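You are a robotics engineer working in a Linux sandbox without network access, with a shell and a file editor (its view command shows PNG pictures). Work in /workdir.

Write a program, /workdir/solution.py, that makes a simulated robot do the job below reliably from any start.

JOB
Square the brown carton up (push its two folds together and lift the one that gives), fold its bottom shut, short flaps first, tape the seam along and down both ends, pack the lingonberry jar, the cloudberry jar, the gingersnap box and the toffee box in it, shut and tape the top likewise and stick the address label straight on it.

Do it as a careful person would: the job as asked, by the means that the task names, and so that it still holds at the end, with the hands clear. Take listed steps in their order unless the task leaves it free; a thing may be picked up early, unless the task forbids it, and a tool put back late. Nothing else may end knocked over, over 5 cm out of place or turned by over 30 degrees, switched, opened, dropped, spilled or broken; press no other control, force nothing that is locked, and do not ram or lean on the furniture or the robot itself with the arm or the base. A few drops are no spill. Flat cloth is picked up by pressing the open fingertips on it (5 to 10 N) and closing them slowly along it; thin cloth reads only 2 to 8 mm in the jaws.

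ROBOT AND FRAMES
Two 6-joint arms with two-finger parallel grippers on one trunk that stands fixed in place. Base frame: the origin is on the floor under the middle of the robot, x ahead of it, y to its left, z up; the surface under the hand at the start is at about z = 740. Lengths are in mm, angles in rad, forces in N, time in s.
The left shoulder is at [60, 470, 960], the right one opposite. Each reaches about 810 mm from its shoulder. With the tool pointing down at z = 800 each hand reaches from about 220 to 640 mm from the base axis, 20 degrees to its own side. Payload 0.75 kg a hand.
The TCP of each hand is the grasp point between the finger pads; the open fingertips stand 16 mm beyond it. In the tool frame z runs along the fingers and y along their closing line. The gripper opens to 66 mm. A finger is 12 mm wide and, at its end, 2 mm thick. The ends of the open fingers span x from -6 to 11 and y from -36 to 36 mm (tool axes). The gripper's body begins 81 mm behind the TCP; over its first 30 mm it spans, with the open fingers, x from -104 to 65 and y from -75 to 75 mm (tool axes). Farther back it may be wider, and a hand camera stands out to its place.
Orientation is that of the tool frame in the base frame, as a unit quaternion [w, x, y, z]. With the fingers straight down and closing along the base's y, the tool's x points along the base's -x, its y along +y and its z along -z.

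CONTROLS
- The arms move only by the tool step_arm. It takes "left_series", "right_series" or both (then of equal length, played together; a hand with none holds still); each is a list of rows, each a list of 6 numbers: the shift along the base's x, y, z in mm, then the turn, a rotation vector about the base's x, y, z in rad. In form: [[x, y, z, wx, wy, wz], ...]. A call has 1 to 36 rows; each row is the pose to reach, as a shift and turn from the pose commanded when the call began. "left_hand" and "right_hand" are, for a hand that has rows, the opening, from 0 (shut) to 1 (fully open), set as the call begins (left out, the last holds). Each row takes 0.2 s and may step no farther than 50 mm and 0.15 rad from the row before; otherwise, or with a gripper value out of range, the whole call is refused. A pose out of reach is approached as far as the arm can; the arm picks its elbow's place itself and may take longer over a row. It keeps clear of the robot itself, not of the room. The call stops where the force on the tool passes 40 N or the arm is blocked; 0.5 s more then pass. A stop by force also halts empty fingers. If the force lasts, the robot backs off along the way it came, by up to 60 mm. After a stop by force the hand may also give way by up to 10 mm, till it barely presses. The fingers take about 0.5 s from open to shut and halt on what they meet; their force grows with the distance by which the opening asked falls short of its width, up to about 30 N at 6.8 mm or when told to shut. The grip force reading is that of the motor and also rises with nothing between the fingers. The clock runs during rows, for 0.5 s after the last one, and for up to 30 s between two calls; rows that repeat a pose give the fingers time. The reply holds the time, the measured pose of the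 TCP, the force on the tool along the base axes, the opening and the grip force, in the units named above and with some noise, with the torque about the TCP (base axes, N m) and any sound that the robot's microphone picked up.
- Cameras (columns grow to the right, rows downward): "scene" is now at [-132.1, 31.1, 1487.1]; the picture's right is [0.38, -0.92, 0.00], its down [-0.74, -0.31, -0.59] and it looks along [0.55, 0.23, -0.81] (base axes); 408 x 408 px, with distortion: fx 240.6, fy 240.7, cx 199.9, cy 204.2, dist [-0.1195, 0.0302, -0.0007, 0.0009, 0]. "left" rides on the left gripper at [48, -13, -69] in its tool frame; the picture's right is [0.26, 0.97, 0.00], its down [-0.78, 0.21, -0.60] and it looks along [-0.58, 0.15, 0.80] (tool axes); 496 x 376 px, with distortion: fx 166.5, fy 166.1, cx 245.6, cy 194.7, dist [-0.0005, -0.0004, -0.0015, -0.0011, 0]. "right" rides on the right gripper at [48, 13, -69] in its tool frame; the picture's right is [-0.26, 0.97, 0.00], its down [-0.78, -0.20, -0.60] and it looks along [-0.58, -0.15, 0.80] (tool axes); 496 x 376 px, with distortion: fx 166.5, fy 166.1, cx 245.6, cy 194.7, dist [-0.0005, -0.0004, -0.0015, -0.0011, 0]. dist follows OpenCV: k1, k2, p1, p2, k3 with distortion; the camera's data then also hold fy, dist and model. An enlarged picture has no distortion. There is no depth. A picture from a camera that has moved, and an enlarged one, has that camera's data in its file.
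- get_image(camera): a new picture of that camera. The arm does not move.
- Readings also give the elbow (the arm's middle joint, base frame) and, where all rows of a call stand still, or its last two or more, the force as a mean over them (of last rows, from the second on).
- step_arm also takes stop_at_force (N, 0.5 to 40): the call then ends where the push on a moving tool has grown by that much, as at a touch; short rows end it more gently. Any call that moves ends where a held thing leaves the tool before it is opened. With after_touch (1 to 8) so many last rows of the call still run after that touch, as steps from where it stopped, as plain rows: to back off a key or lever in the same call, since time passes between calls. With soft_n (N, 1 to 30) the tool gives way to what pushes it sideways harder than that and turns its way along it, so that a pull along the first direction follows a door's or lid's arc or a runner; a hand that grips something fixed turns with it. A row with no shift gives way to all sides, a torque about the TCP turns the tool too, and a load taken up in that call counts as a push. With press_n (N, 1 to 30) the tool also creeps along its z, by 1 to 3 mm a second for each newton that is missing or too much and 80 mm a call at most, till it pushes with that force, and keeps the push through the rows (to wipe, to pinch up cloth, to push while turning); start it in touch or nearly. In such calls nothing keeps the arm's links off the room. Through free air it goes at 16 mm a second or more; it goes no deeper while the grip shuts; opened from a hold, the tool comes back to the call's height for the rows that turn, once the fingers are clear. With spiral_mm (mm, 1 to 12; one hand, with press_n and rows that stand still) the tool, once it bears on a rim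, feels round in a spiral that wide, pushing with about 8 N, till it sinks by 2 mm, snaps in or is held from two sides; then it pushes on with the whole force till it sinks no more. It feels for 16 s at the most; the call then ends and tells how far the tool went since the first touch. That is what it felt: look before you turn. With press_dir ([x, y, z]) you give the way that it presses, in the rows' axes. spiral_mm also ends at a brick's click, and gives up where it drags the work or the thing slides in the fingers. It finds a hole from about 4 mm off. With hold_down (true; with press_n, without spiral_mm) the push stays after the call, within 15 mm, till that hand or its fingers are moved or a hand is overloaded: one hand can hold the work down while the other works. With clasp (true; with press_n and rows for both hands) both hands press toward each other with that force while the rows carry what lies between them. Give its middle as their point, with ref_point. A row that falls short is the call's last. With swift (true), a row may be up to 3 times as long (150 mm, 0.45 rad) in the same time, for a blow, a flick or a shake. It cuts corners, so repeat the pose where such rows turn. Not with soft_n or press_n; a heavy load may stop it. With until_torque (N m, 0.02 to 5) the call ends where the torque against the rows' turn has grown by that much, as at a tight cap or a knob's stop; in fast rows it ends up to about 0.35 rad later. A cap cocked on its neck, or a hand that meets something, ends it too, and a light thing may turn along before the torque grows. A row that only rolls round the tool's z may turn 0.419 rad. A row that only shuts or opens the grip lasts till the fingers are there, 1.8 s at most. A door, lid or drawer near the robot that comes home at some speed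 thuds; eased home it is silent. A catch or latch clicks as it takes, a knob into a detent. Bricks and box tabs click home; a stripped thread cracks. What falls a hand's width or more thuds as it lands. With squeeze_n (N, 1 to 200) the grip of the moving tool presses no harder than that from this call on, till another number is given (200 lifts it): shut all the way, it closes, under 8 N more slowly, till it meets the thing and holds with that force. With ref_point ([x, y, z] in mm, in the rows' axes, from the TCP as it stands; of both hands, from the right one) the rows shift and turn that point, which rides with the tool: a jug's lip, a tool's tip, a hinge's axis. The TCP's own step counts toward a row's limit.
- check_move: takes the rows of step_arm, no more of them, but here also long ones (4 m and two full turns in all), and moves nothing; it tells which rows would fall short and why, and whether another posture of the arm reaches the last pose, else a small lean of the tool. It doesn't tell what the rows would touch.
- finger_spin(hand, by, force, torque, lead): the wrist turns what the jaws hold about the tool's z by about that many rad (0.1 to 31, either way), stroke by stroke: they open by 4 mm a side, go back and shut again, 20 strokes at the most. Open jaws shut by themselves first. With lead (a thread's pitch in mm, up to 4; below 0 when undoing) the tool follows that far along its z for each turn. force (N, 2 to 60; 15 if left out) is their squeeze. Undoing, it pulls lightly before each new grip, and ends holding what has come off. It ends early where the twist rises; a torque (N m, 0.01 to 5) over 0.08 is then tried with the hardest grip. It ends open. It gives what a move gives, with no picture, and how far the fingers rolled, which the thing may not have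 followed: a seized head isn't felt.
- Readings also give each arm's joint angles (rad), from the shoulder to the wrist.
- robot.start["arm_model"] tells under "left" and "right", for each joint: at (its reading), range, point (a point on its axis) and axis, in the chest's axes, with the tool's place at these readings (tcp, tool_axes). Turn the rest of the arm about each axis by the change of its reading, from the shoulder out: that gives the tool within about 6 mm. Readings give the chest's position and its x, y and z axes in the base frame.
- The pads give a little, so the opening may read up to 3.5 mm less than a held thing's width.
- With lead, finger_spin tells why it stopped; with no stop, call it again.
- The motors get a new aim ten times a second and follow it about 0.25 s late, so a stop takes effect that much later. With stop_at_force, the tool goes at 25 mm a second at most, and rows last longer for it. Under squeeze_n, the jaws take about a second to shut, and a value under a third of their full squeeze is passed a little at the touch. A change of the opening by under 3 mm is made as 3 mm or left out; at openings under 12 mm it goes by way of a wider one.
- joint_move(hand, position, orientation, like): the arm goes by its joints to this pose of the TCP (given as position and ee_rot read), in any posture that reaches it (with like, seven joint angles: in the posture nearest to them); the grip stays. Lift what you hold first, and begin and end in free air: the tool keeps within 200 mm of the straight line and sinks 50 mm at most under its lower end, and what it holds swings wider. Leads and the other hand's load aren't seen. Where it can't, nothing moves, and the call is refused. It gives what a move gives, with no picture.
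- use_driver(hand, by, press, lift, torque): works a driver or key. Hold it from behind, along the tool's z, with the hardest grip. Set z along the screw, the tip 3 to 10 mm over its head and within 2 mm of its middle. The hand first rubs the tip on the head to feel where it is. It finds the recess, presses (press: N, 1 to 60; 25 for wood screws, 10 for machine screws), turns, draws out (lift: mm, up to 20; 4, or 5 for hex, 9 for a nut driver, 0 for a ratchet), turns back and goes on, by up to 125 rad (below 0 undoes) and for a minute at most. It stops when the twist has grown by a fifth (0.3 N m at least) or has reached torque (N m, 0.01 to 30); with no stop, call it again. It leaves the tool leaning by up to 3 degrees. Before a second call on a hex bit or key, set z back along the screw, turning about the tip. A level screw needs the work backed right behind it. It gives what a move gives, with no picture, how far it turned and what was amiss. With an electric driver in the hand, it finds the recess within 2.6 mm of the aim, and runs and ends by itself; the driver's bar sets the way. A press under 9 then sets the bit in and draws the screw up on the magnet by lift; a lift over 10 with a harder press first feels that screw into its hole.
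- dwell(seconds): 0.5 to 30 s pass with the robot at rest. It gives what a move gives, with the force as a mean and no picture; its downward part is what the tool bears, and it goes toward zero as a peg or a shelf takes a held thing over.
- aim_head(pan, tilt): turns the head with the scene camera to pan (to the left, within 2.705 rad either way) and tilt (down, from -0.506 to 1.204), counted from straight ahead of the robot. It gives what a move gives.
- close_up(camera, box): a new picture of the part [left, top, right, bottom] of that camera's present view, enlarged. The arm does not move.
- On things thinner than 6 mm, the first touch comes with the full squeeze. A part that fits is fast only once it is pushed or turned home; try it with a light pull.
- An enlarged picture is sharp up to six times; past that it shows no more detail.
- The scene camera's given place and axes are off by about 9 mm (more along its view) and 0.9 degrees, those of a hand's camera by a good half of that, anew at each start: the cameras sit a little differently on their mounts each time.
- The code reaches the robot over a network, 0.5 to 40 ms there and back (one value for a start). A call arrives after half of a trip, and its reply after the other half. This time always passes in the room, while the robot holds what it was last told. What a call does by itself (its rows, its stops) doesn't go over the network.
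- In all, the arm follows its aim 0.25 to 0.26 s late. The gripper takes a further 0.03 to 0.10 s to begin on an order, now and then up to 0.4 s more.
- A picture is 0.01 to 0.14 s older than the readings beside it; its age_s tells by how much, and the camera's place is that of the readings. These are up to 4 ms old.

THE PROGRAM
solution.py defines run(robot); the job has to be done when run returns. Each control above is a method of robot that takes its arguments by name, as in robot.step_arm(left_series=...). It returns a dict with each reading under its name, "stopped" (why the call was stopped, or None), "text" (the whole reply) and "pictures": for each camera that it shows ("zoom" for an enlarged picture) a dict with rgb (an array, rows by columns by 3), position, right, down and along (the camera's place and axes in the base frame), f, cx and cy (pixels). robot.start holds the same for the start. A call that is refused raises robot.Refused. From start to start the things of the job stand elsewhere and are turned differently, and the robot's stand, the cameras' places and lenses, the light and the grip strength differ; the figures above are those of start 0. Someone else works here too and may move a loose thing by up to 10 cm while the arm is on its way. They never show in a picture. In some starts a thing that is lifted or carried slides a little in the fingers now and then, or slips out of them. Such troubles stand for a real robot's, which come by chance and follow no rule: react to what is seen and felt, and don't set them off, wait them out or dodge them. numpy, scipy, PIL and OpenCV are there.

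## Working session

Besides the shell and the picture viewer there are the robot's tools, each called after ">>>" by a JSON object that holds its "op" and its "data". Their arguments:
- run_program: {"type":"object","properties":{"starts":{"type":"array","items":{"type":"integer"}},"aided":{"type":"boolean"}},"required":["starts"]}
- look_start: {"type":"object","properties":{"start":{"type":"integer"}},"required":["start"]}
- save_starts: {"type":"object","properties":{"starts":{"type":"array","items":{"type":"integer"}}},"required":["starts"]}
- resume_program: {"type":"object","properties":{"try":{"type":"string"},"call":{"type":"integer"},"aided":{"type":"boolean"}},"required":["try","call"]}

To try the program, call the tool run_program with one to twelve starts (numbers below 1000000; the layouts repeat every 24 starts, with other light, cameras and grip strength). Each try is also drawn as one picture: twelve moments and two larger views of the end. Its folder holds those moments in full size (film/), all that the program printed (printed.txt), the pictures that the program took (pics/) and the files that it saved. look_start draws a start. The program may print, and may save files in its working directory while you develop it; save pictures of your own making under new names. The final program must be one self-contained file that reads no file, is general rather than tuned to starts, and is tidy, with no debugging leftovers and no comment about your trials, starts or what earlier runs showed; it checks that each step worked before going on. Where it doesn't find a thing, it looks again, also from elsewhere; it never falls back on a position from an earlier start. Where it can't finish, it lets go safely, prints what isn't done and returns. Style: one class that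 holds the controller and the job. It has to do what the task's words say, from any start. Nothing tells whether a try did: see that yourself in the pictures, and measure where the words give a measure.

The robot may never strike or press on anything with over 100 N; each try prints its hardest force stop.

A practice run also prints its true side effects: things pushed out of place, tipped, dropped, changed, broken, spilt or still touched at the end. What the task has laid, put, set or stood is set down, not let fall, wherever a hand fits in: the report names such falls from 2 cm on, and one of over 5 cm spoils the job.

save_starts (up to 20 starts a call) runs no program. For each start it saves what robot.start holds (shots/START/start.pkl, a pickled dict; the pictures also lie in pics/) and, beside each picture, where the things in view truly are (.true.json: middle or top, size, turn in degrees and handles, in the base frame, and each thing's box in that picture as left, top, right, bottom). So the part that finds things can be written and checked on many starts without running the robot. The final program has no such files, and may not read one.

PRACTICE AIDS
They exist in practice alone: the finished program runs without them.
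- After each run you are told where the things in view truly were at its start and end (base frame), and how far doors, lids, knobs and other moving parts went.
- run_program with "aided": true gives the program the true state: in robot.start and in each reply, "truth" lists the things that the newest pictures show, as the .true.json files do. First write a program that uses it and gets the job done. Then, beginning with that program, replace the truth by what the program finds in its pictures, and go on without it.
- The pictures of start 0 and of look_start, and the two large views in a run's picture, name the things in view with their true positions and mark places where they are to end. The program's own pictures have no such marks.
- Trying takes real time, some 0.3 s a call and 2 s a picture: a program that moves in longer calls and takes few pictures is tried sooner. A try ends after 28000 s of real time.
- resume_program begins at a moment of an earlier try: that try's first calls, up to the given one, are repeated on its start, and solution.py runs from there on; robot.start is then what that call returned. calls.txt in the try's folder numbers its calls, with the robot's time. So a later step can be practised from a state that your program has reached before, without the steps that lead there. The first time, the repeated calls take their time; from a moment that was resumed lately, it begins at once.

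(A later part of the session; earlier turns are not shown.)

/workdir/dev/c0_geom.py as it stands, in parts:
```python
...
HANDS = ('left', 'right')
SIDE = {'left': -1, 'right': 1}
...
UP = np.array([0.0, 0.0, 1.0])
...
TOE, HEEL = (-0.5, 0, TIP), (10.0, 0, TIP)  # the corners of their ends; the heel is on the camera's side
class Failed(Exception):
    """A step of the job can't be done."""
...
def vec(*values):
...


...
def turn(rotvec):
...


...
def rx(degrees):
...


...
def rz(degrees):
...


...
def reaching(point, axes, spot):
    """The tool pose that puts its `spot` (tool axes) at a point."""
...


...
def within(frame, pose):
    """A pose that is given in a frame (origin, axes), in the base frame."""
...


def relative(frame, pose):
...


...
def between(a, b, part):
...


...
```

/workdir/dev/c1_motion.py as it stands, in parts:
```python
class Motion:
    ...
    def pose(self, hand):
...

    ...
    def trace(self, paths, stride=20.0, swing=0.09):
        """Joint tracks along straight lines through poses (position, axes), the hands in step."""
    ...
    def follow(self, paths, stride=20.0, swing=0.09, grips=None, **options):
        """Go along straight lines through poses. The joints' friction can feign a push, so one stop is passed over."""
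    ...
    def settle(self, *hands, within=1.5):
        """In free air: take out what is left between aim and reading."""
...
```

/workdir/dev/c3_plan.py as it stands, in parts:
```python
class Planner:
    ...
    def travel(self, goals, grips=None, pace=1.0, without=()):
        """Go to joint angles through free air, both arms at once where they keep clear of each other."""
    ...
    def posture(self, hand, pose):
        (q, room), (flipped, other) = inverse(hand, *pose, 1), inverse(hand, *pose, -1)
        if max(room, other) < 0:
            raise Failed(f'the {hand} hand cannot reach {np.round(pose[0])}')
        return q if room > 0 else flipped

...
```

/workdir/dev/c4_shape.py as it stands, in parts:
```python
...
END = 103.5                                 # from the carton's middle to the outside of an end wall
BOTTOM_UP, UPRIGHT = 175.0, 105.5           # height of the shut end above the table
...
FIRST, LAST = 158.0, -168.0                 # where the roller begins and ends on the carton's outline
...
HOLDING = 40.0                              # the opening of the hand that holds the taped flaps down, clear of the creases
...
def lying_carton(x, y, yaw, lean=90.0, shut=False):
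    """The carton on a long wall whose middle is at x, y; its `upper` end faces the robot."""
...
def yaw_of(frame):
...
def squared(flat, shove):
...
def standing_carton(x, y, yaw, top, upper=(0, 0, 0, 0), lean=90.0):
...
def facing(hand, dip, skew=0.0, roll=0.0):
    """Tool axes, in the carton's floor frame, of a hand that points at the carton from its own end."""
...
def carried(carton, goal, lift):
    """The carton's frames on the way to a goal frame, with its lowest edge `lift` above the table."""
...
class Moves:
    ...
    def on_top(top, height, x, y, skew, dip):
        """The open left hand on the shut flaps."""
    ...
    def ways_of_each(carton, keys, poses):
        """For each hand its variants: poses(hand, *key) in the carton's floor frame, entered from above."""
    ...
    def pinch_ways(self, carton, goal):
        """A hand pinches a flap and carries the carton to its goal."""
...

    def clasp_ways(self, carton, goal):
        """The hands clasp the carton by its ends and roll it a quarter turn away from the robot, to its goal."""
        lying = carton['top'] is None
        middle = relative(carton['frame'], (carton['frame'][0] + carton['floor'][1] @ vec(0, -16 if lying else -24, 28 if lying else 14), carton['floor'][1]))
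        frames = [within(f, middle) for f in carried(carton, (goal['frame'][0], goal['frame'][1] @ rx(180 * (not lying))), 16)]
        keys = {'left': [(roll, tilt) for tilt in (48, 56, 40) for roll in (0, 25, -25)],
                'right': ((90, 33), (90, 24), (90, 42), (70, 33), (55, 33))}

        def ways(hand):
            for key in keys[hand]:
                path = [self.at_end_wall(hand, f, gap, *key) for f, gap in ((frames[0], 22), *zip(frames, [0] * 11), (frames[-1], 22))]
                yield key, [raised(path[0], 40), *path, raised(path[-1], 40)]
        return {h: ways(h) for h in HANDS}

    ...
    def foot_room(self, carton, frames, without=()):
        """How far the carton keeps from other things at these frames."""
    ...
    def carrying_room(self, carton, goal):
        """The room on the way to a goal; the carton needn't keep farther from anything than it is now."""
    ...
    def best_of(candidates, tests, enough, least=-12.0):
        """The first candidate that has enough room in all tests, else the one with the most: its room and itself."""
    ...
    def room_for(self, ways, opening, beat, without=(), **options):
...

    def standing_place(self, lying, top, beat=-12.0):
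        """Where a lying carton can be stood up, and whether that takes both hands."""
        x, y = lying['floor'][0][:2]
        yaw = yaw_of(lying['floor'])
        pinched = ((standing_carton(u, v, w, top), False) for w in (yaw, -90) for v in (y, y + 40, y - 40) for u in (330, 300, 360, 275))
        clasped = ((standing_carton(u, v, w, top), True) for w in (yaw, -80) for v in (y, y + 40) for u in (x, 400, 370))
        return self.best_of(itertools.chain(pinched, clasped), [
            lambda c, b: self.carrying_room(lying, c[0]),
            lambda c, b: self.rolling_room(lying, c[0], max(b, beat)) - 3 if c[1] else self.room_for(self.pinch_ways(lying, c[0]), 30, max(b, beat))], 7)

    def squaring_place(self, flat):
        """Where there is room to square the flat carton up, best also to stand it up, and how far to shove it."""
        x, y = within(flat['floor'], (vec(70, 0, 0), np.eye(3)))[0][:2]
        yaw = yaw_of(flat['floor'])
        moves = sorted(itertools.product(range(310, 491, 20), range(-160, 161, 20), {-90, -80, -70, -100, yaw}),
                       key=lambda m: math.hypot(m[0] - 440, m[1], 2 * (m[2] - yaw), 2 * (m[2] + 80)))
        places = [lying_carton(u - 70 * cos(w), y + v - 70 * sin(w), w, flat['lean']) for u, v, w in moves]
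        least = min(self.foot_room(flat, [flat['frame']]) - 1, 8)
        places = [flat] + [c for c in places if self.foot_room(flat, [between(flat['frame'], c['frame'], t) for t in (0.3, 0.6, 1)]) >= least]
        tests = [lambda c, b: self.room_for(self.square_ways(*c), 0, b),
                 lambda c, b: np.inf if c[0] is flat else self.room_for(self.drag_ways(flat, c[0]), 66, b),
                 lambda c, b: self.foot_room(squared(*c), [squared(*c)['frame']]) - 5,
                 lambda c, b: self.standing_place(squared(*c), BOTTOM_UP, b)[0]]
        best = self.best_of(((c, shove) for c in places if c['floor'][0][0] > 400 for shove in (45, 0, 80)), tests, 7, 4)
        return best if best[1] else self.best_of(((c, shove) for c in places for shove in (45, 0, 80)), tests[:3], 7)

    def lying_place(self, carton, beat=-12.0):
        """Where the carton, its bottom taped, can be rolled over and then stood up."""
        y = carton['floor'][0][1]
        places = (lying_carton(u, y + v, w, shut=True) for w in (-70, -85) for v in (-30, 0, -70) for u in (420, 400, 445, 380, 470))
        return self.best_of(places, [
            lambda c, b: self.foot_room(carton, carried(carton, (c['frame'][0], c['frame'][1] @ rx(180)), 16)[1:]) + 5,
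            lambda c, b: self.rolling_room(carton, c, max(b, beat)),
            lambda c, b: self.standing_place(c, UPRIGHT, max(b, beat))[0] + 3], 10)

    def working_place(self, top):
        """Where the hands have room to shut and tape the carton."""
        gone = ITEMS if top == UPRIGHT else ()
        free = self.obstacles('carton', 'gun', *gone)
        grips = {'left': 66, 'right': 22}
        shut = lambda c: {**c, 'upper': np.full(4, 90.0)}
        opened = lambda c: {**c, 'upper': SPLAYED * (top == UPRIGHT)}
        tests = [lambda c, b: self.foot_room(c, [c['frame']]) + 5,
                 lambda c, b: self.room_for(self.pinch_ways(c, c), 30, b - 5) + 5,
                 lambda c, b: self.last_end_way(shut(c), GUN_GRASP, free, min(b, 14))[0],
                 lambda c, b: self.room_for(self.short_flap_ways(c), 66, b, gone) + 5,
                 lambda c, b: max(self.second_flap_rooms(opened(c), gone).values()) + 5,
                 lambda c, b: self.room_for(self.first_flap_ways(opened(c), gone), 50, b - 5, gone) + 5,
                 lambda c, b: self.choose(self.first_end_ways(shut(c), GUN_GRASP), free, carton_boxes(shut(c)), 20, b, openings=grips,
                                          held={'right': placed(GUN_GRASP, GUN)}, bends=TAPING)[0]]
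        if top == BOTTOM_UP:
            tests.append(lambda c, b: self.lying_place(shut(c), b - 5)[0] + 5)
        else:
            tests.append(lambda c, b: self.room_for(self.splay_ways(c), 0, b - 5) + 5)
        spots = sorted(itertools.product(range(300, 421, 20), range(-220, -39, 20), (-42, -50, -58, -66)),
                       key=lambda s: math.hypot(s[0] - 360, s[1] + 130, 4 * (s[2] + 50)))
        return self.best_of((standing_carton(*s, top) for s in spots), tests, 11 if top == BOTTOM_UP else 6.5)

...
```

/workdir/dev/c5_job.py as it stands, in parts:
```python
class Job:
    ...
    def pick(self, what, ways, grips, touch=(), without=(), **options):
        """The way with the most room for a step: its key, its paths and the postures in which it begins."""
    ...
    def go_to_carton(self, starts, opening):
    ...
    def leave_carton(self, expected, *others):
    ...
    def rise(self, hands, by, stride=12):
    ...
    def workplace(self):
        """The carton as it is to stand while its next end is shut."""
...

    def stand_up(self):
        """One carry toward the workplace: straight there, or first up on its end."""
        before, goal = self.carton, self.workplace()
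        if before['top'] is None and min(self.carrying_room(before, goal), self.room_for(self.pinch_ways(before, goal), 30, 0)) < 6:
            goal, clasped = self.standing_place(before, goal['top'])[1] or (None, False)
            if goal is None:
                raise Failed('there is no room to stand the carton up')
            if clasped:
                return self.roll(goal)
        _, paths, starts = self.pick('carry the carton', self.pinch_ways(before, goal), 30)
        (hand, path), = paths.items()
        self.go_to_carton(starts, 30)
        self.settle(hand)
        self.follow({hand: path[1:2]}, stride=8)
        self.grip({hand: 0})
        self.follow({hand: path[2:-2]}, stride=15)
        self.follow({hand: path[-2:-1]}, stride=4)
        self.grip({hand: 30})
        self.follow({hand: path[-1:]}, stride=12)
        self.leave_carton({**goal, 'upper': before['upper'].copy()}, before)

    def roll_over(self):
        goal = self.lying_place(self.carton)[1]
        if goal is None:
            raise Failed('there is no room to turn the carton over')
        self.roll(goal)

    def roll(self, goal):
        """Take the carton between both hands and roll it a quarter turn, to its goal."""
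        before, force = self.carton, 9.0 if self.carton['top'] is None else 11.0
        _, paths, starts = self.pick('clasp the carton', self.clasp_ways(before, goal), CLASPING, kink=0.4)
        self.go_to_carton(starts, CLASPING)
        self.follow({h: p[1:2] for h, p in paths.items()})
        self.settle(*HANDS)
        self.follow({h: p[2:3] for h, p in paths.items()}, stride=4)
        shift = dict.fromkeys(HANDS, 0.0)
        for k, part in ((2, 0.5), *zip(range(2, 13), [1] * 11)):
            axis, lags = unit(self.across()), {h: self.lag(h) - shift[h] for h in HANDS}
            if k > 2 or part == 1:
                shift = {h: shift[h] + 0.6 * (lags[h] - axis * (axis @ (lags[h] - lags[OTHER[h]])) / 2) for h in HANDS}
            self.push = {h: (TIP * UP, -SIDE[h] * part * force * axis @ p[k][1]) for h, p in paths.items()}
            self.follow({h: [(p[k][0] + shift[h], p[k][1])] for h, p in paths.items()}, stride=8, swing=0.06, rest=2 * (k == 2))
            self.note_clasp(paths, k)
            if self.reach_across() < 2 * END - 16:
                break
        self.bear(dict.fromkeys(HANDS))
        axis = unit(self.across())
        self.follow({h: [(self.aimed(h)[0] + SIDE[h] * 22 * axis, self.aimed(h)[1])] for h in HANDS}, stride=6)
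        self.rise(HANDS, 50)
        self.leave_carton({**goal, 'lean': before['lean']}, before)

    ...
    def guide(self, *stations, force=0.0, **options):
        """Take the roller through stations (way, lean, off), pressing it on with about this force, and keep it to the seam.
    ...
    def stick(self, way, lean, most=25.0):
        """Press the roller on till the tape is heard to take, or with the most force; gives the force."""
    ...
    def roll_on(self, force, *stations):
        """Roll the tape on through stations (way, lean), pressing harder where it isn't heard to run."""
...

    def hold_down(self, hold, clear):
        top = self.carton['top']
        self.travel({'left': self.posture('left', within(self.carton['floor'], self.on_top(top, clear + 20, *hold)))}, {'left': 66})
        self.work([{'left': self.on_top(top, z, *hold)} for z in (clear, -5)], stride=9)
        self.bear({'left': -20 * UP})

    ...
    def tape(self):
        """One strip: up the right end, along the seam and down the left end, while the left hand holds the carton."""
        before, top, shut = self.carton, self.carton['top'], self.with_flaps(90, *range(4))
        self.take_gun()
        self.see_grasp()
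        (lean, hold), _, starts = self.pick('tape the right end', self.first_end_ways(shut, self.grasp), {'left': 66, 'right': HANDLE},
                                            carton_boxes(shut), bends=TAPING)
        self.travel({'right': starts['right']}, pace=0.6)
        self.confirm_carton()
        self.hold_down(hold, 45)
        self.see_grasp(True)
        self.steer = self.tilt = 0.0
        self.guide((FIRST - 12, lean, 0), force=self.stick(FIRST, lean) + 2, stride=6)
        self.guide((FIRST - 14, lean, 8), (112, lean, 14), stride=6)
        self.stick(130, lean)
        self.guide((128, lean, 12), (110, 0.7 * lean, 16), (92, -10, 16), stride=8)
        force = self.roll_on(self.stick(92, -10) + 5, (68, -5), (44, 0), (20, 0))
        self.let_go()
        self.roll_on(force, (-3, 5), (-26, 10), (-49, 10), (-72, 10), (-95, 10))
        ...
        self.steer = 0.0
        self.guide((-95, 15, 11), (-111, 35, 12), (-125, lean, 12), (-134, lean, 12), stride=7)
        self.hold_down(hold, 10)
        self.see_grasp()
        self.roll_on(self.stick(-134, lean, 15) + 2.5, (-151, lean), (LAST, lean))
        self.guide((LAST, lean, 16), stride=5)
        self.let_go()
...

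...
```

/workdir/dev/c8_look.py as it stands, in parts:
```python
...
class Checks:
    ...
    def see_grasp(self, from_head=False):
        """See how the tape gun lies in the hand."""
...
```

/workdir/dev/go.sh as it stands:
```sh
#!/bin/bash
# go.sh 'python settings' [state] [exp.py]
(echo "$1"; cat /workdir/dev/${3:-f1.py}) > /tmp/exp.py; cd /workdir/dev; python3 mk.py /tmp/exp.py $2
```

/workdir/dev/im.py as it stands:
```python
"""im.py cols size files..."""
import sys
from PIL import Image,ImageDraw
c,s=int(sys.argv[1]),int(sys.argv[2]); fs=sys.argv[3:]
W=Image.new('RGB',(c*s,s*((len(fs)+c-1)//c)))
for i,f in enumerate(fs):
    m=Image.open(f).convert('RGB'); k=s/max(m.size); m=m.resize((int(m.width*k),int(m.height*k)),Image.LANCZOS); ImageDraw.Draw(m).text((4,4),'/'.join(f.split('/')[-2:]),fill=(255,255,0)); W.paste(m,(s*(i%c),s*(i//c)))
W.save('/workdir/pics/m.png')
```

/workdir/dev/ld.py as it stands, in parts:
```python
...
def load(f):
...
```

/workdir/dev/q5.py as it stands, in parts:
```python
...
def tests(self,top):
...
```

```bash
cd /workdir/dev; ./e.sh <<'EOF'
sub('c5_job.py', '''    def hold_down(self, hold, clear):
        top = self.carton['top']
        self.travel({'left': self.posture('left', within(self.carton['floor'], self.on_top(top, clear + 20, *hold)))}, {'left': 66})''',
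'''    def hold_down(self, hold, clear, opening):
        top = self.carton['top']
        self.travel({'left': self.posture('left', within(self.carton['floor'], self.on_top(top, clear + 20, *hold)))}, {'left': opening})''')
sub('c5_job.py', "self.hold_down(hold, 45)", "self.hold_down(hold, 45, 66)")
between('c5_job.py', "        self.guide((-95, 15, 11)", "        self.guide((LAST, lean, 16)", '''        self.guide((-95, 15, 11), (-111, 35, 12), (-125, 78, 12), (-134, 78, 12), stride=7)
        self.hold_down(hold, 10, HOLDING)
        self.see_grasp()
        self.roll_on(self.stick(-134, 78, 15) + 2.5, (-151, (78 + lean) / 2), (LAST, lean))
''')
sub('c3_plan.py', '''        if max(room, other) < 0:
            raise Failed(f'the {hand} hand cannot reach {np.round(pose[0])}')
        return q if room > 0 else flipped''', '''        if max(room, other) < -11:
            raise Failed(f'the {hand} hand cannot reach {np.round(pose[0])}')
        return q if room > min(0, other - 8) else flipped''')
sub('c4_shape.py', "tests, 11 if top == BOTTOM_UP else 6.5)", "tests, 11 if top == BOTTOM_UP else 5.5)")
between('c4_shape.py', "    def clasp_ways(self", "        keys = {'left': [(roll, tilt)", '''    def turn_ways(self, carton, goal):
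        """The shut fingertips, low on the end walls and off their middles, turn the lying carton to the left."""
        def poses(hand, dip, first, last):
            stations = [(frames[0], 22, first), *zip(frames, [0] * 5, np.linspace(first, last, 5)), (frames[-1], 22, last)]
            return [within(frame, reaching(SIDE[hand] * vec(END + gap, 34, 0) + 17 * UP, facing(hand, dip, skew), TOE)) for frame, gap, skew in stations]

        frames = [relative(carton['floor'], between(carton['floor'], goal['floor'], t)) for t in np.linspace(0, 1, 5)]
        keys = [(dip, *skews) for dip in (42, 48) for skews in ((0, 0), (20, -20), (0, -20), (20, 0), (20, 20), (-20, -20))]
        return self.ways_of_each(carton, dict.fromkeys(HANDS, keys), poses)

    def clasp_ways(self, carton, goal):
        """The hands clasp the carton by its ends and roll it a quarter turn away from the robot, to its goal."""
        middle = relative(carton['frame'], (carton['frame'][0] + carton['floor'][1] @ vec(0, -24, 14), carton['floor'][1]))
        frames = [within(f, middle) for f in carried(carton, (goal['frame'][0], goal['frame'][1] @ rx(180)), 16)]
''')
between('c4_shape.py', "    def standing_place(self", "    def squaring_place(self", '''    def standing_place(self, lying, top, beat=-12.0):
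        """Where a lying carton can be stood up."""
        y, yaw = lying['floor'][0][1], yaw_of(lying['floor'])
        if self.room_for(self.pinch_ways(lying, lying), 30, beat) <= beat:
            return beat, None
        places = (standing_carton(u, v, w, top) for w in (yaw, -90) for v in (y, y + 40, y - 40) for u in (330, 300, 360, 275))
        return self.best_of(places, [lambda c, b: self.carrying_room(lying, c), lambda c, b: self.room_for(self.pinch_ways(lying, c), 30, max(b, beat))], 7)

    def turning_place(self, lying, top, beat=-12.0):
        """Where a lying carton can be turned to, so that a hand gets between it and the robot to stand it up."""
        def turned(goal, shift):
            return {**lying, **lying_carton(*(lying['floor'][0] + shift * rz((yaw + goal) / 2)[:, 0])[:2], goal, lying['lean'], top == UPRIGHT)}

        yaw = yaw_of(lying['floor'])
        least = min(self.foot_room(lying, [lying['frame']]), 12)
        places = (turned(goal, shift) for shift in (0, 30, 60, -30, 90) for goal in (-45, -55, -35, -65) if goal > yaw + 5)
        return self.best_of(places, [
            lambda c, b: self.foot_room(lying, [between(lying['frame'], c['frame'], t) for t in (0.3, 0.6, 1)]) - least + 10,
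            lambda c, b: self.standing_place(c, top, max(b, beat))[0],
            lambda c, b: self.room_for(self.turn_ways(lying, c), 0, max(b, beat))], 7, beat)

''')
sub('c4_shape.py', "lambda c, b: self.standing_place(squared(*c), BOTTOM_UP, b)[0]]", "lambda c, b: self.standing_place(squared(*c), BOTTOM_UP, b)[0]]")
between('c4_shape.py', "        best = self.best_of(((c, shove) for c in places if", "    def lying_place", '''        best = self.best_of(((c, shove) for c in places if c['floor'][0][0] > 400 for shove in (45, 0, 80)), tests, 7, 4)
        if best[1] is None:
            tests[-1] = lambda c, b: self.turning_place(squared(*c), BOTTOM_UP, b)[0]
            best = self.best_of(((c, shove) for c in places for shove in (45, 0, 80)), tests, 6, -6)
        return best

''')
between('c5_job.py', "    def stand_up(self):", "        _, paths, starts = self.pick('carry the carton'", '''    def turn(self, goal):
        before = self.carton
        _, paths, starts = self.pick('turn the carton', self.turn_ways(before, goal), 0)
        self.go_to_carton(starts, 0)
        self.follow({h: p[1:2] for h, p in paths.items()}, stride=12)
        self.settle(*HANDS)
        self.follow({h: p[2:] for h, p in paths.items()}, stride=6, swing=0.05)
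        self.rise(HANDS, 60)
        self.leave_carton(goal, before)

    def stand_up(self):
        """One move toward the workplace: straight there, or first up on its end, or first round to where that can be done."""
        before, goal = self.carton, self.workplace()
        if before['top'] is None and min(self.carrying_room(before, goal), self.room_for(self.pinch_ways(before, goal), 30, 0)) < 6:
            top = goal['top']
            room, goal = self.standing_place(before, top)
            turned = self.turning_place(before, top, room + 2)[1] if room < 2 else None
            if turned:
                return self.turn(turned)
            if goal is None:
                raise Failed('there is no room to stand the carton up')
''')
between('c5_job.py', "    def roll_over(self):", "        _, paths, starts = self.pick('clasp the carton'", '''    def roll_over(self):
        """Take the carton between both hands and roll it a quarter turn."""
        before, goal = self.carton, self.lying_place(self.carton)[1]
        if goal is None:
            raise Failed('there is no room to turn the carton over')
''')
sub('c5_job.py', "-SIDE[h] * part * force * axis", "-SIDE[h] * part * 11 * axis")
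EOF
cat mall.sh mshow.sh; cat f9.py; cat sp.py | head -30; sed -n 1,40p mock.py | cut -c1-220
```

```text
#!/bin/bash
# mall.sh layouts...: mock on a snapshot
cp /workdir/solution.py /tmp/snap.py; mkdir -p /tmp/mall; cd /workdir/dev
for i in "$@"; do SOL=/tmp/snap.py OMP_NUM_THREADS=1 nice python3 mock.py $i v > /tmp/mall/$i.txt 2>&1; done
#!/bin/bash
for i in "$@"; do echo "$i: $(grep -v '^== .*cpu [0-9]*$\|^The carton is' /tmp/mall/$i.txt | cut -c1-110 | tr '\n' ';' | tr -s ' ' | cut -c1-${W:-420}) $(grep -c 'stand_up' /tmp/mall/$i.txt)x $(grep '^==' /tmp/mall/$i.txt | tail -1 | cut -d' ' -f5-6)"; done
class C(B):
    def rep(s,tag):
        keep=s.reading; h=s.heard(); p=within(s.carton['floor'],(vec(-130,0,90),np.eye(3)))[0]; v=s.look(p,330); s.record('end',v); s.reading=keep
        g=s.truth['blue tape gun']; L=lambda p:relative(s.carton['floor'],(vec(*p),np.eye(3)))[0]
        d=rx(s.tilt)@(L(g['handles'][0])-L(g['centre']))
        print(s.n,tag,h[7:],'w',s.width('right'),'C',L(g['centre']).round(),'lean %.0f swivel %.0f'%(bearing((d[2],-d[0]))-10.8,bearing((-d[0],d[1]))),'roller',s.roller().round())
    def last_end_way(s,*a):
        r=super().last_end_way(*a)
        if len(a)>3: return r
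        s.dump('le%03d'%s.n); s.last_end(r[3])
    def last_end(s,hold):
        lean,s.tilt=WAY[0][1:]; s.steer=0.0
        s.guide((-95, 15, 11), (-111, 35, 12), (-125, lean, 12), (-134, lean, 12), stride=7)
        s.hold_down(hold, 10); s.see_grasp(); s.rep('before')
        f=s.stick(-134,lean,17.5); s.rep(f)
        for w,l,s.tilt in WAY[1:]:
            s.guide((w,l,0),force=f+2.5,stride=5); s.rep((w,l,s.tilt))
        raise KeyError('x')
def run(robot):
    c=C(robot)
    if 'le' in STATE[-10:]: c.push={}; c.last_end((10,35,-10,45))
    c.run()
from wt import *
import os,time
def flat_of(b):
    c=b.c0; return lying_carton(*c['centre'][:2],c['yaw'],2)
if __name__=='__main__':
  for i in map(int,sys.argv[1:]):
    b=world(i); f='/tmp/sp%d.pkl'%i; b.init_job(); t0=time.time(); flat=flat_of(b); b.set_carton(flat)
    if not os.path.exists(f): pickle.dump((b.squaring_place(flat),b.working_place(BOTTOM_UP)),open(f,'wb'))
    (r,(c,shove)),(wr,w)=pickle.load(open(f,'rb')); sq=squared(c,shove); b.set_carton(sq)
    sr,sp=b.standing_place(sq,BOTTOM_UP)
    print(i,'flat',flat['floor'][0][:2],'%.0f'%yaw_of(flat['floor']),'sq %.0f'%r,sq['floor'][0][:2].round(),'%.0f'%yaw_of(sq['floor']),'shove',shove,'stand %.0f'%sr,sp and (sp[0]['floor'][0][:2].round(),sp[1]),'pinch %.0f'%b.room_for(b.pinch_ways(sq,sq),30,-30),'work %.0f'%wr,w['floor'][0][:2],'%.0f'%yaw_of(w['floor']),'%.0fs'%(time.time()-t0),flush=True)
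#!/usr/bin/env python3
"""kinematic dry run of ../solution.py: mock.py START [state.pkl]"""
import sys,pickle,json,runpy,os,io,contextlib,traceback
import numpy as np
from c0_geom import *
class Refused(Exception): pass
class Mock:
    Refused=Refused
    def __init__(s,i,st):
        s.start=pickle.load(open(f'/workdir/shots/{i}/start.pkl','rb')); th={}
        for c in('scene','left','right'):
            for t in json.load(open(f'/workdir/shots/{i}/pics/000_{c}.true.json'))['things']: th[t['name']]=t
        import glob
        for f in glob.glob(f'/workdir/runs/*_start{96+i}/survey.pkl')[:1]: th.update({t['name']:t for t in pickle.load(open(f,'rb'))['truth'].values()})
        if 'blue tape gun' not in th and i==8: th['blue tape gun']={'name':'blue tape gun','centre':[427,-540,769],'yaw':-9,'tilt':0,'foot_top_z':[0,0],'handles':[]}
        if st and st.get('truth'): th.update({t['name']:t for t in st['truth'].values()})
        s.start['truth']=list(th.values()); s.r=dict(s.start); s.pics=s.start['pictures']; s.t=0
        s.q={h:np.delete(np.array(s.r[h+'_joint angles']),2) for h in HANDS}
        if st and 'sent' in st:
            s.q=dict(st['sent']); s.start=s.rep()
    def rep(s):
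        r=dict(s.r); r['time_s']=s.t; r['text']='heard: rip'
        for h in HANDS: r[h+'_joint angles']=list(np.insert(s.q[h],2,0)); r[h+'_position']=list(forward(h,s.q[h])[0])
        for h in HANDS: r[h+'_ft_force']=[0,0,min(20,5*max(0,766-forward(h,s.q[h])[0][2]))]
        return r
    def step_arm(s,**k):
        n=0
        for h in HANDS:
            if h+'_hand' in k: s.r[h+'_gripper_width']=66*k[h+'_hand']
            if h+'_series' not in k: continue
            p,R=forward(h,s.q[h]); n=len(k[h+'_series']); last=np.zeros(3),np.eye(3)
            for row in k[h+'_series']:
                T=turn(row[3:]); assert np.linalg.norm(row[:3]-last[0])<=50 and np.linalg.norm(turn_of(T@last[1].T))<=.15,'row too long'
                last=np.array(row[:3]),T
                q=min([inverse(h,p+row[:3],T@R,bd)[0] for bd in(1,-1)],key=lambda q:np.abs(q-s.q[h]).sum())
                if (q<JOINT_RANGE[:,0]).any() or (q>JOINT_RANGE[:,1]).any() or np.linalg.norm(forward(h,q)[0]-p-row[:3])>1: q=None
                if q is None: print('MOCK unreachable',h,p+row[:3],file=sys.stderr)
                else: s.q[h]=q
        s.t+=.2*n+.5
        return s.rep()
```

```bash
cd /workdir/dev; grep -n "lean': before" c5_job.py; cat f1.py; cat mk.py; ./go.sh 'MISHAPS=2; SWIVEL=True' ../runs/108_start140/at475.pkl f1.py; ls ../runs | tail -5
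```

```text
220:        self.leave_carton({**goal, 'lean': before['lean']}, before)
def run(robot):
    B(robot).run()
#!/usr/bin/env python3
"""mk.py exp.py [state.pkl]: builds ../solution.py for an experiment"""
import sys,glob,base64,zlib,re,py_compile
src=''.join(open(f).read() for f in sorted(glob.glob('/workdir/dev/c[0-9]*.py')))
classes=[c for c in re.findall(r'^class (\w+):',src,re.M)]
src+='\n'+open('/workdir/dev/dev.py').read()
src+='\nclass B(Mocked,Truth,Dev,%s):\n    def __init__(self,robot):\n        self.truth={}; self.fresh=set(); self.robot=robot; self.init_motion(robot); self.init_job()\n        if STATE:\n            st=pickle.load(open(STATE,"rb")); st.pop("heard",0); st["push"]={}; self.__dict__.update(st)\n            if "aim" not in st: [(self.restart(h),self.resync(h)) for h in HANDS]\n        self.take_truth(robot.start)\n'%','.join(classes[::-1])
src+='import base64,zlib\nSTATE=%r\n'%(__import__('os').path.abspath(sys.argv[2]) if len(sys.argv)>2 else None)
src+=open(sys.argv[1]).read()+'\nrun=quiet(run)\n'
open('/workdir/solution.py','w').write(src); py_compile.compile('/workdir/solution.py',doraise=True)
108_start140
109_start140
110_start140
111_start140
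112_start140
```

>>> {"op": "resume_program", "data": {"try": "108_start140", "call": 475, "aided": true}}

```text
start 140: the program ran to its end; ended at 1158 s after 132 calls; force stops 0; side effects: none; picture: runs/113_start140/film.png
truly, at the start (base frame, mm): brown carton middle [438.0, -160.0, 742.0], turned -75.0 degrees; lingonberry jar middle [434.0, 190.0, 781.0], turned -93.0 degrees; brown carton inside top [395.0, -171.0, 813.0], turned -75.0 degrees; cloudberry jar middle [429.0, 80.0, 781.0], turned -93.0 degrees; gingersnap box middle [347.0, 194.0, 768.0], turned -93.0 degrees; toffee box middle [342.0, 84.0, 765.0], turned -93.0 degrees; address label middle [537.0, 179.0, 815.0], turned -87.0 degrees; preserve board middle [389.0, 137.0, 744.0], turned -93.0 degrees; label feeder middle [563.0, 180.0, 777.0], turned -87.0 degrees; brown carton left bottom flap middle [351.0, -152.0, 748.0], turned to 0.0 degrees (shut 90.0, open 0.0); brown carton front bottom flap middle [355.0, -182.0, 742.0], turned to 0.0 degrees (shut 90.0, open 0.0); brown carton left wall middle [430.0, -131.0, 748.0], turned to 2.0 degrees (shut 90.0, open 0.0); brown carton left top flap middle [510.0, -110.0, 748.0], turned to 0.0 degrees (shut 90.0, open 0.0); brown carton front top flap middle [522.0, -138.0, 742.0], turned to 0.0 degrees (shut 90.0, open 0.0); brown carton back bottom flap middle [391.0, -317.0, 751.0], turned to 0.0 degrees (shut 90.0, open 0.0); brown carton back wall middle [474.0, -295.0, 751.0], turned to 178.0 degrees (shut 90.0, open 0.0)
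truly, at the end (base frame, mm): brown carton middle [413.0, -83.0, 792.0], turned -54.0 degrees; address label middle [334.0, -141.0, 845.0], turned -144.0 degrees; blue tape gun middle [458.0, -486.0, 769.0], turned 6.0 degrees; brown carton right top flap middle [395.0, -182.0, 839.0], turned to 90.0 degrees (shut 90.0, open 0.0); brown carton right wall middle [417.0, -210.0, 792.0], turned to 87.2 degrees (shut 90.0, open 0.0); brown carton back top flap middle [330.0, -152.0, 843.0], turned to 90.3 degrees (shut 90.0, open 0.0)
truly, parts that move: brown carton left bottom flap turns from 90 (shut) to 0 (open) degrees: 0 at the start, 0 to 0 on the way, 0 at the end; brown carton front bottom flap turns from 90 (shut) to 0 (open) degrees: 0 at the start, 0 to 90 on the way, 90 at the end; brown carton left wall turns from 90 (shut) to 0 (open) degrees: 2 at the start, 2 to 87.2 on the way, 87.2 at the end; brown carton left top flap turns from 90 (shut) to 0 (open) degrees: 0 at the start, 0 to 90 on the way, 90 at the end; brown carton front top flap turns from 90 (shut) to 0 (open) degrees: 0 at the start, 0 to 90.4 on the way, 90.2 at the end; brown carton back bottom flap turns from 90 (shut) to 0 (open) degrees: 0 at the start, 0 to 90 on the way, 90 at the end; brown carton back wall turns from 90 (shut) to 0 (open) degrees: 178 at the start, 92.8 to 178 on the way, 92.8 at the end; brown carton back top flap turns from 90 (shut) to 0 (open) degrees: 40.6 at the start, 40.6 to 90.4 on the way, 90.3 at the end
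END
```

```bash
cd /workdir/dev; cat lq.sh; cat ../runs/113_start140/log.txt | cut -c1-170; ls ../runs/113_start140 | tr '\n' ' '
```

```text
#!/bin/bash
# lq.sh START [N]: the log without what went well
d=$(ls -d /workdir/runs/*_start$1 | tail -1); python3 - $d/log.txt <<'PY' | tail -${2:-40} | cut -c1-${W:-170}
import sys,re
for l in open(sys.argv[1]):
    l=l.rstrip()
    m=re.search(r'(carton 450|see15 \w+|confirm \w+|grasp) (0\.\d\d)',l)
    if m and float(m[2])>0.45 and 'tilt 9' not in l.replace('tilt 90','') and not re.search(r'turn -?[12]\d',l): continue
    if re.search(r'^ties|^missing \[\]|dwell|REFUSED joint|heard: snap|^END|opened|set \w+ left.*tilt 0',l): continue
    if l.startswith('=='): print(l.split()[2][:9]+'@'+l.split()[1],end=' '); continue
    print(l)
PY
== 475 tape 908s cpu 0
476    see15 gun 0.82 [ 448. -492.] [-1.  1.  0.] 0 tilt 0
479    confirm gun 0.41 [ 448. -493.] [-2. -0.  0.] 0 tilt 0
481    confirm gun 0.32 [ 449. -493.] [-0. -0.  0.] 0 tilt 0
482    confirm gun 0.61 [ 448. -492.] [-1.  1.  0.] 0 tilt 0
487   grasp 0.64 turn -1 err [ 1. -3.  0.] w 22.0
REFUSED joint_move it found no way there; nothing moved
498   grasp 0.52 turn -0 err [-2. -3. -0.] w 22.0
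503      at 146.0 f 4.5 steer -0  w 22.0 turn -1 [115.  -1.  73.] tilt 0.0
513      at 92 f 2.5 steer -1 rip w 22.0 turn -1 [ 86.   1. 118.] tilt 0.0
517      at 20 f 7.5 steer -0 rip w 22.0 turn -1 [ 18.   1. 117.] tilt 0.0
524      at -49 f 7.5 steer -1 rip w 22.0 turn 0 [-50.  -1. 116.] tilt 0.0
527      at -95 f 7.5 steer -1 rip w 22.0 turn 1 [-97.  -2. 116.] tilt 0.0
533   grasp 0.71 turn -1 err [-1. -6.  8.] w 22.0
538      at -134 f 5.0 steer 1 rip w 22.0 turn 0 [-118.   -6.   84.] tilt 14
541      at -168.0 f 7.5 steer -1  w 22.0 turn 2 [-120.  -13.   50.] tilt 14
  >> 546 heard: snap
547   grasp 0.45 turn 1 err [  1. -14.   7.] w 22.0
552   grasp 0.66 turn -3 err [ 2. -3.  1.] w 22.0
559    see15 gun 0.83 [ 448. -492.] [-1.  1.  0.] 0 tilt 0
560 1070s carton 450 0.54 [ 362. -143.] -53 lean 92 [90. 90. 89. 90.] | err [1. 1.] -0 tilt 90 lean 93 [90. 90. 90. 90.]
== 561 label 1070s cpu 4
562    see15 label 0.83 [540. 171.] [-0.  0.  0.] 0 tilt 0
564    confirm label 0.68 [540. 172.] [-0.  0.  0.] 0 tilt 0
606 1158s carton 450 0.55 [ 355. -133.] -55 lean 92 [90. 90. 90. 90.] | err [1. 1.] -0 tilt 90 lean 93 [90. 90. 90. 90.]
607   label 0.96 [ -1. -26. 106.] 0 (array([ -4., -27., 105.]), -90, 0)
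The carton is packed, taped and labelled.
END
at475.pkl at561.pkl calls.txt d476_thing.pkl d479_thing.pkl d481_thing.pkl d482_thing.pkl d487_grasp2.pkl d493_confirm.pkl d498_grasp2.pkl d503_rc.pkl d513_rc.pkl d517_rc.pkl d524_rc.pkl d527_rc.pkl d533_grasp2.pkl d538_rc.pkl d541_rc.pkl d547_grasp2.pkl d552_grasp2.pkl d559_thing.pkl d560_carton.pkl d561_tape.pkl d562_thing.pkl d564_thing.pkl d606_carton.pkl d607_label.pkl film film.png log.txt pics printed.txt s476_thing.png s479_thing.png s481_thing.png s482_thing.png s487_grasp2.png s493_confirm.png s498_grasp2.png s503_rc.png s513_rc.png s517_rc.png s524_rc.png s527_rc.png s533_grasp2.png s538_rc.png s541_rc.png s547_grasp2.png s552_grasp2.png s559_thing.png s560_carton.png s561_tape.png s562_thing.png s564_thing.png s606_carton.png s607_label.png solution.py trace.pkl 
```

View /workdir/runs/113_start140/film.png

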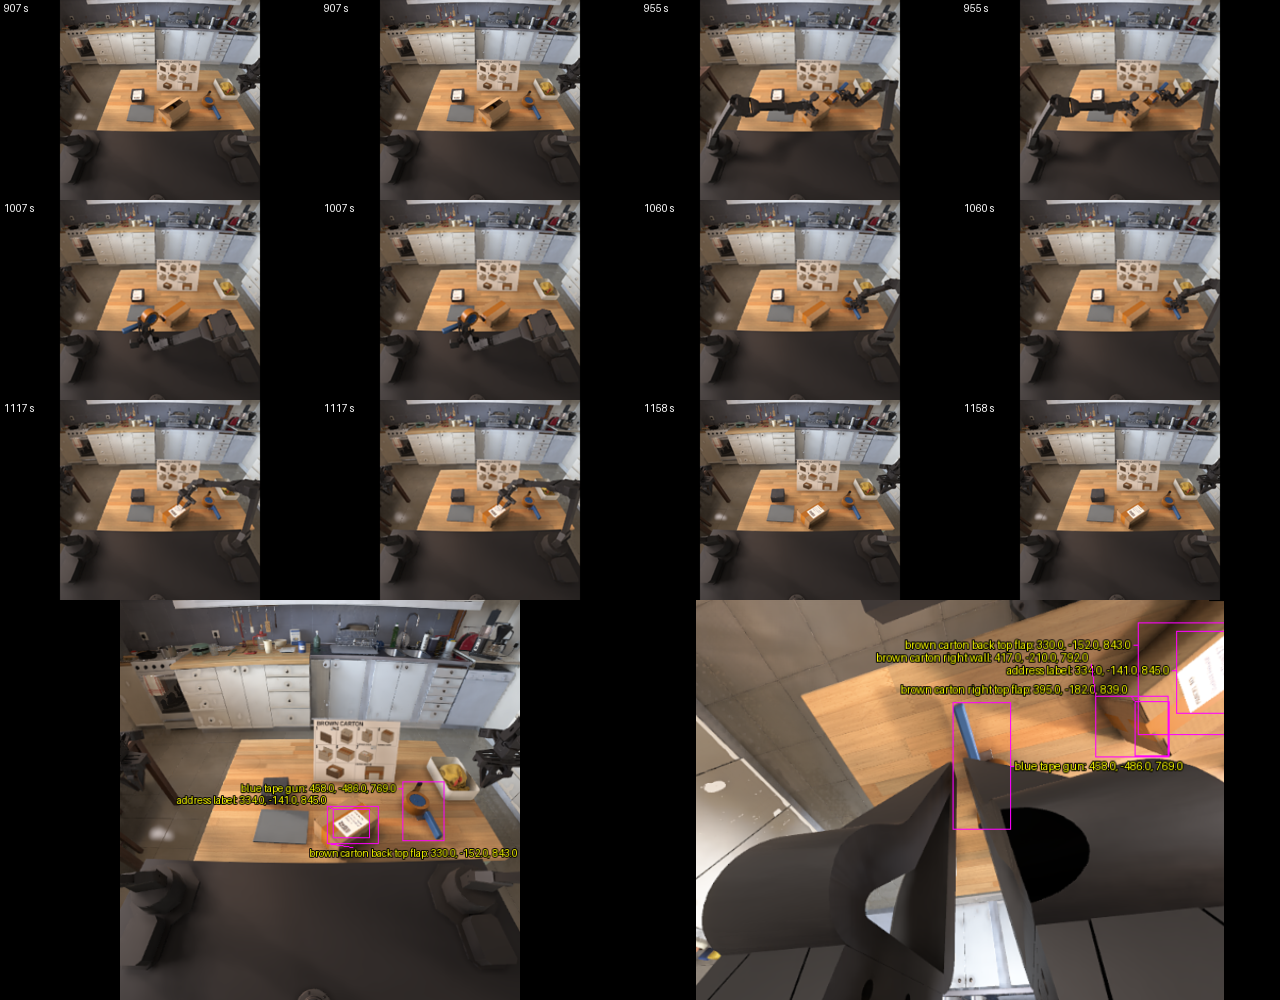

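```bash
cd /workdir/dev; python3 im.py 2 520 ../runs/113_start140/s561_tape.png ../runs/113_start140/s607_label.png; grep -n "heard" ../runs/113_start140/calls.txt | head -3; python3 - <<'EOF'
import pickle
for t in pickle.load(open('/workdir/runs/113_start140/trace.pkl','rb')):
    if t['heard']: print(t['n'],t['heard'],end='; ')
EOF
```

```text
501 heard: rip; 508 heard: rip; 512 heard: rip; 514 heard: rip; 515 heard: rip, rip; 516 heard: rip; 521 heard: rip, rip; 522 heard: rip; 523 heard: rip; 525 heard: rip; 526 heard: rip; 537 heard: rip; 539 heard: rip; 546 heard: snap; 
```

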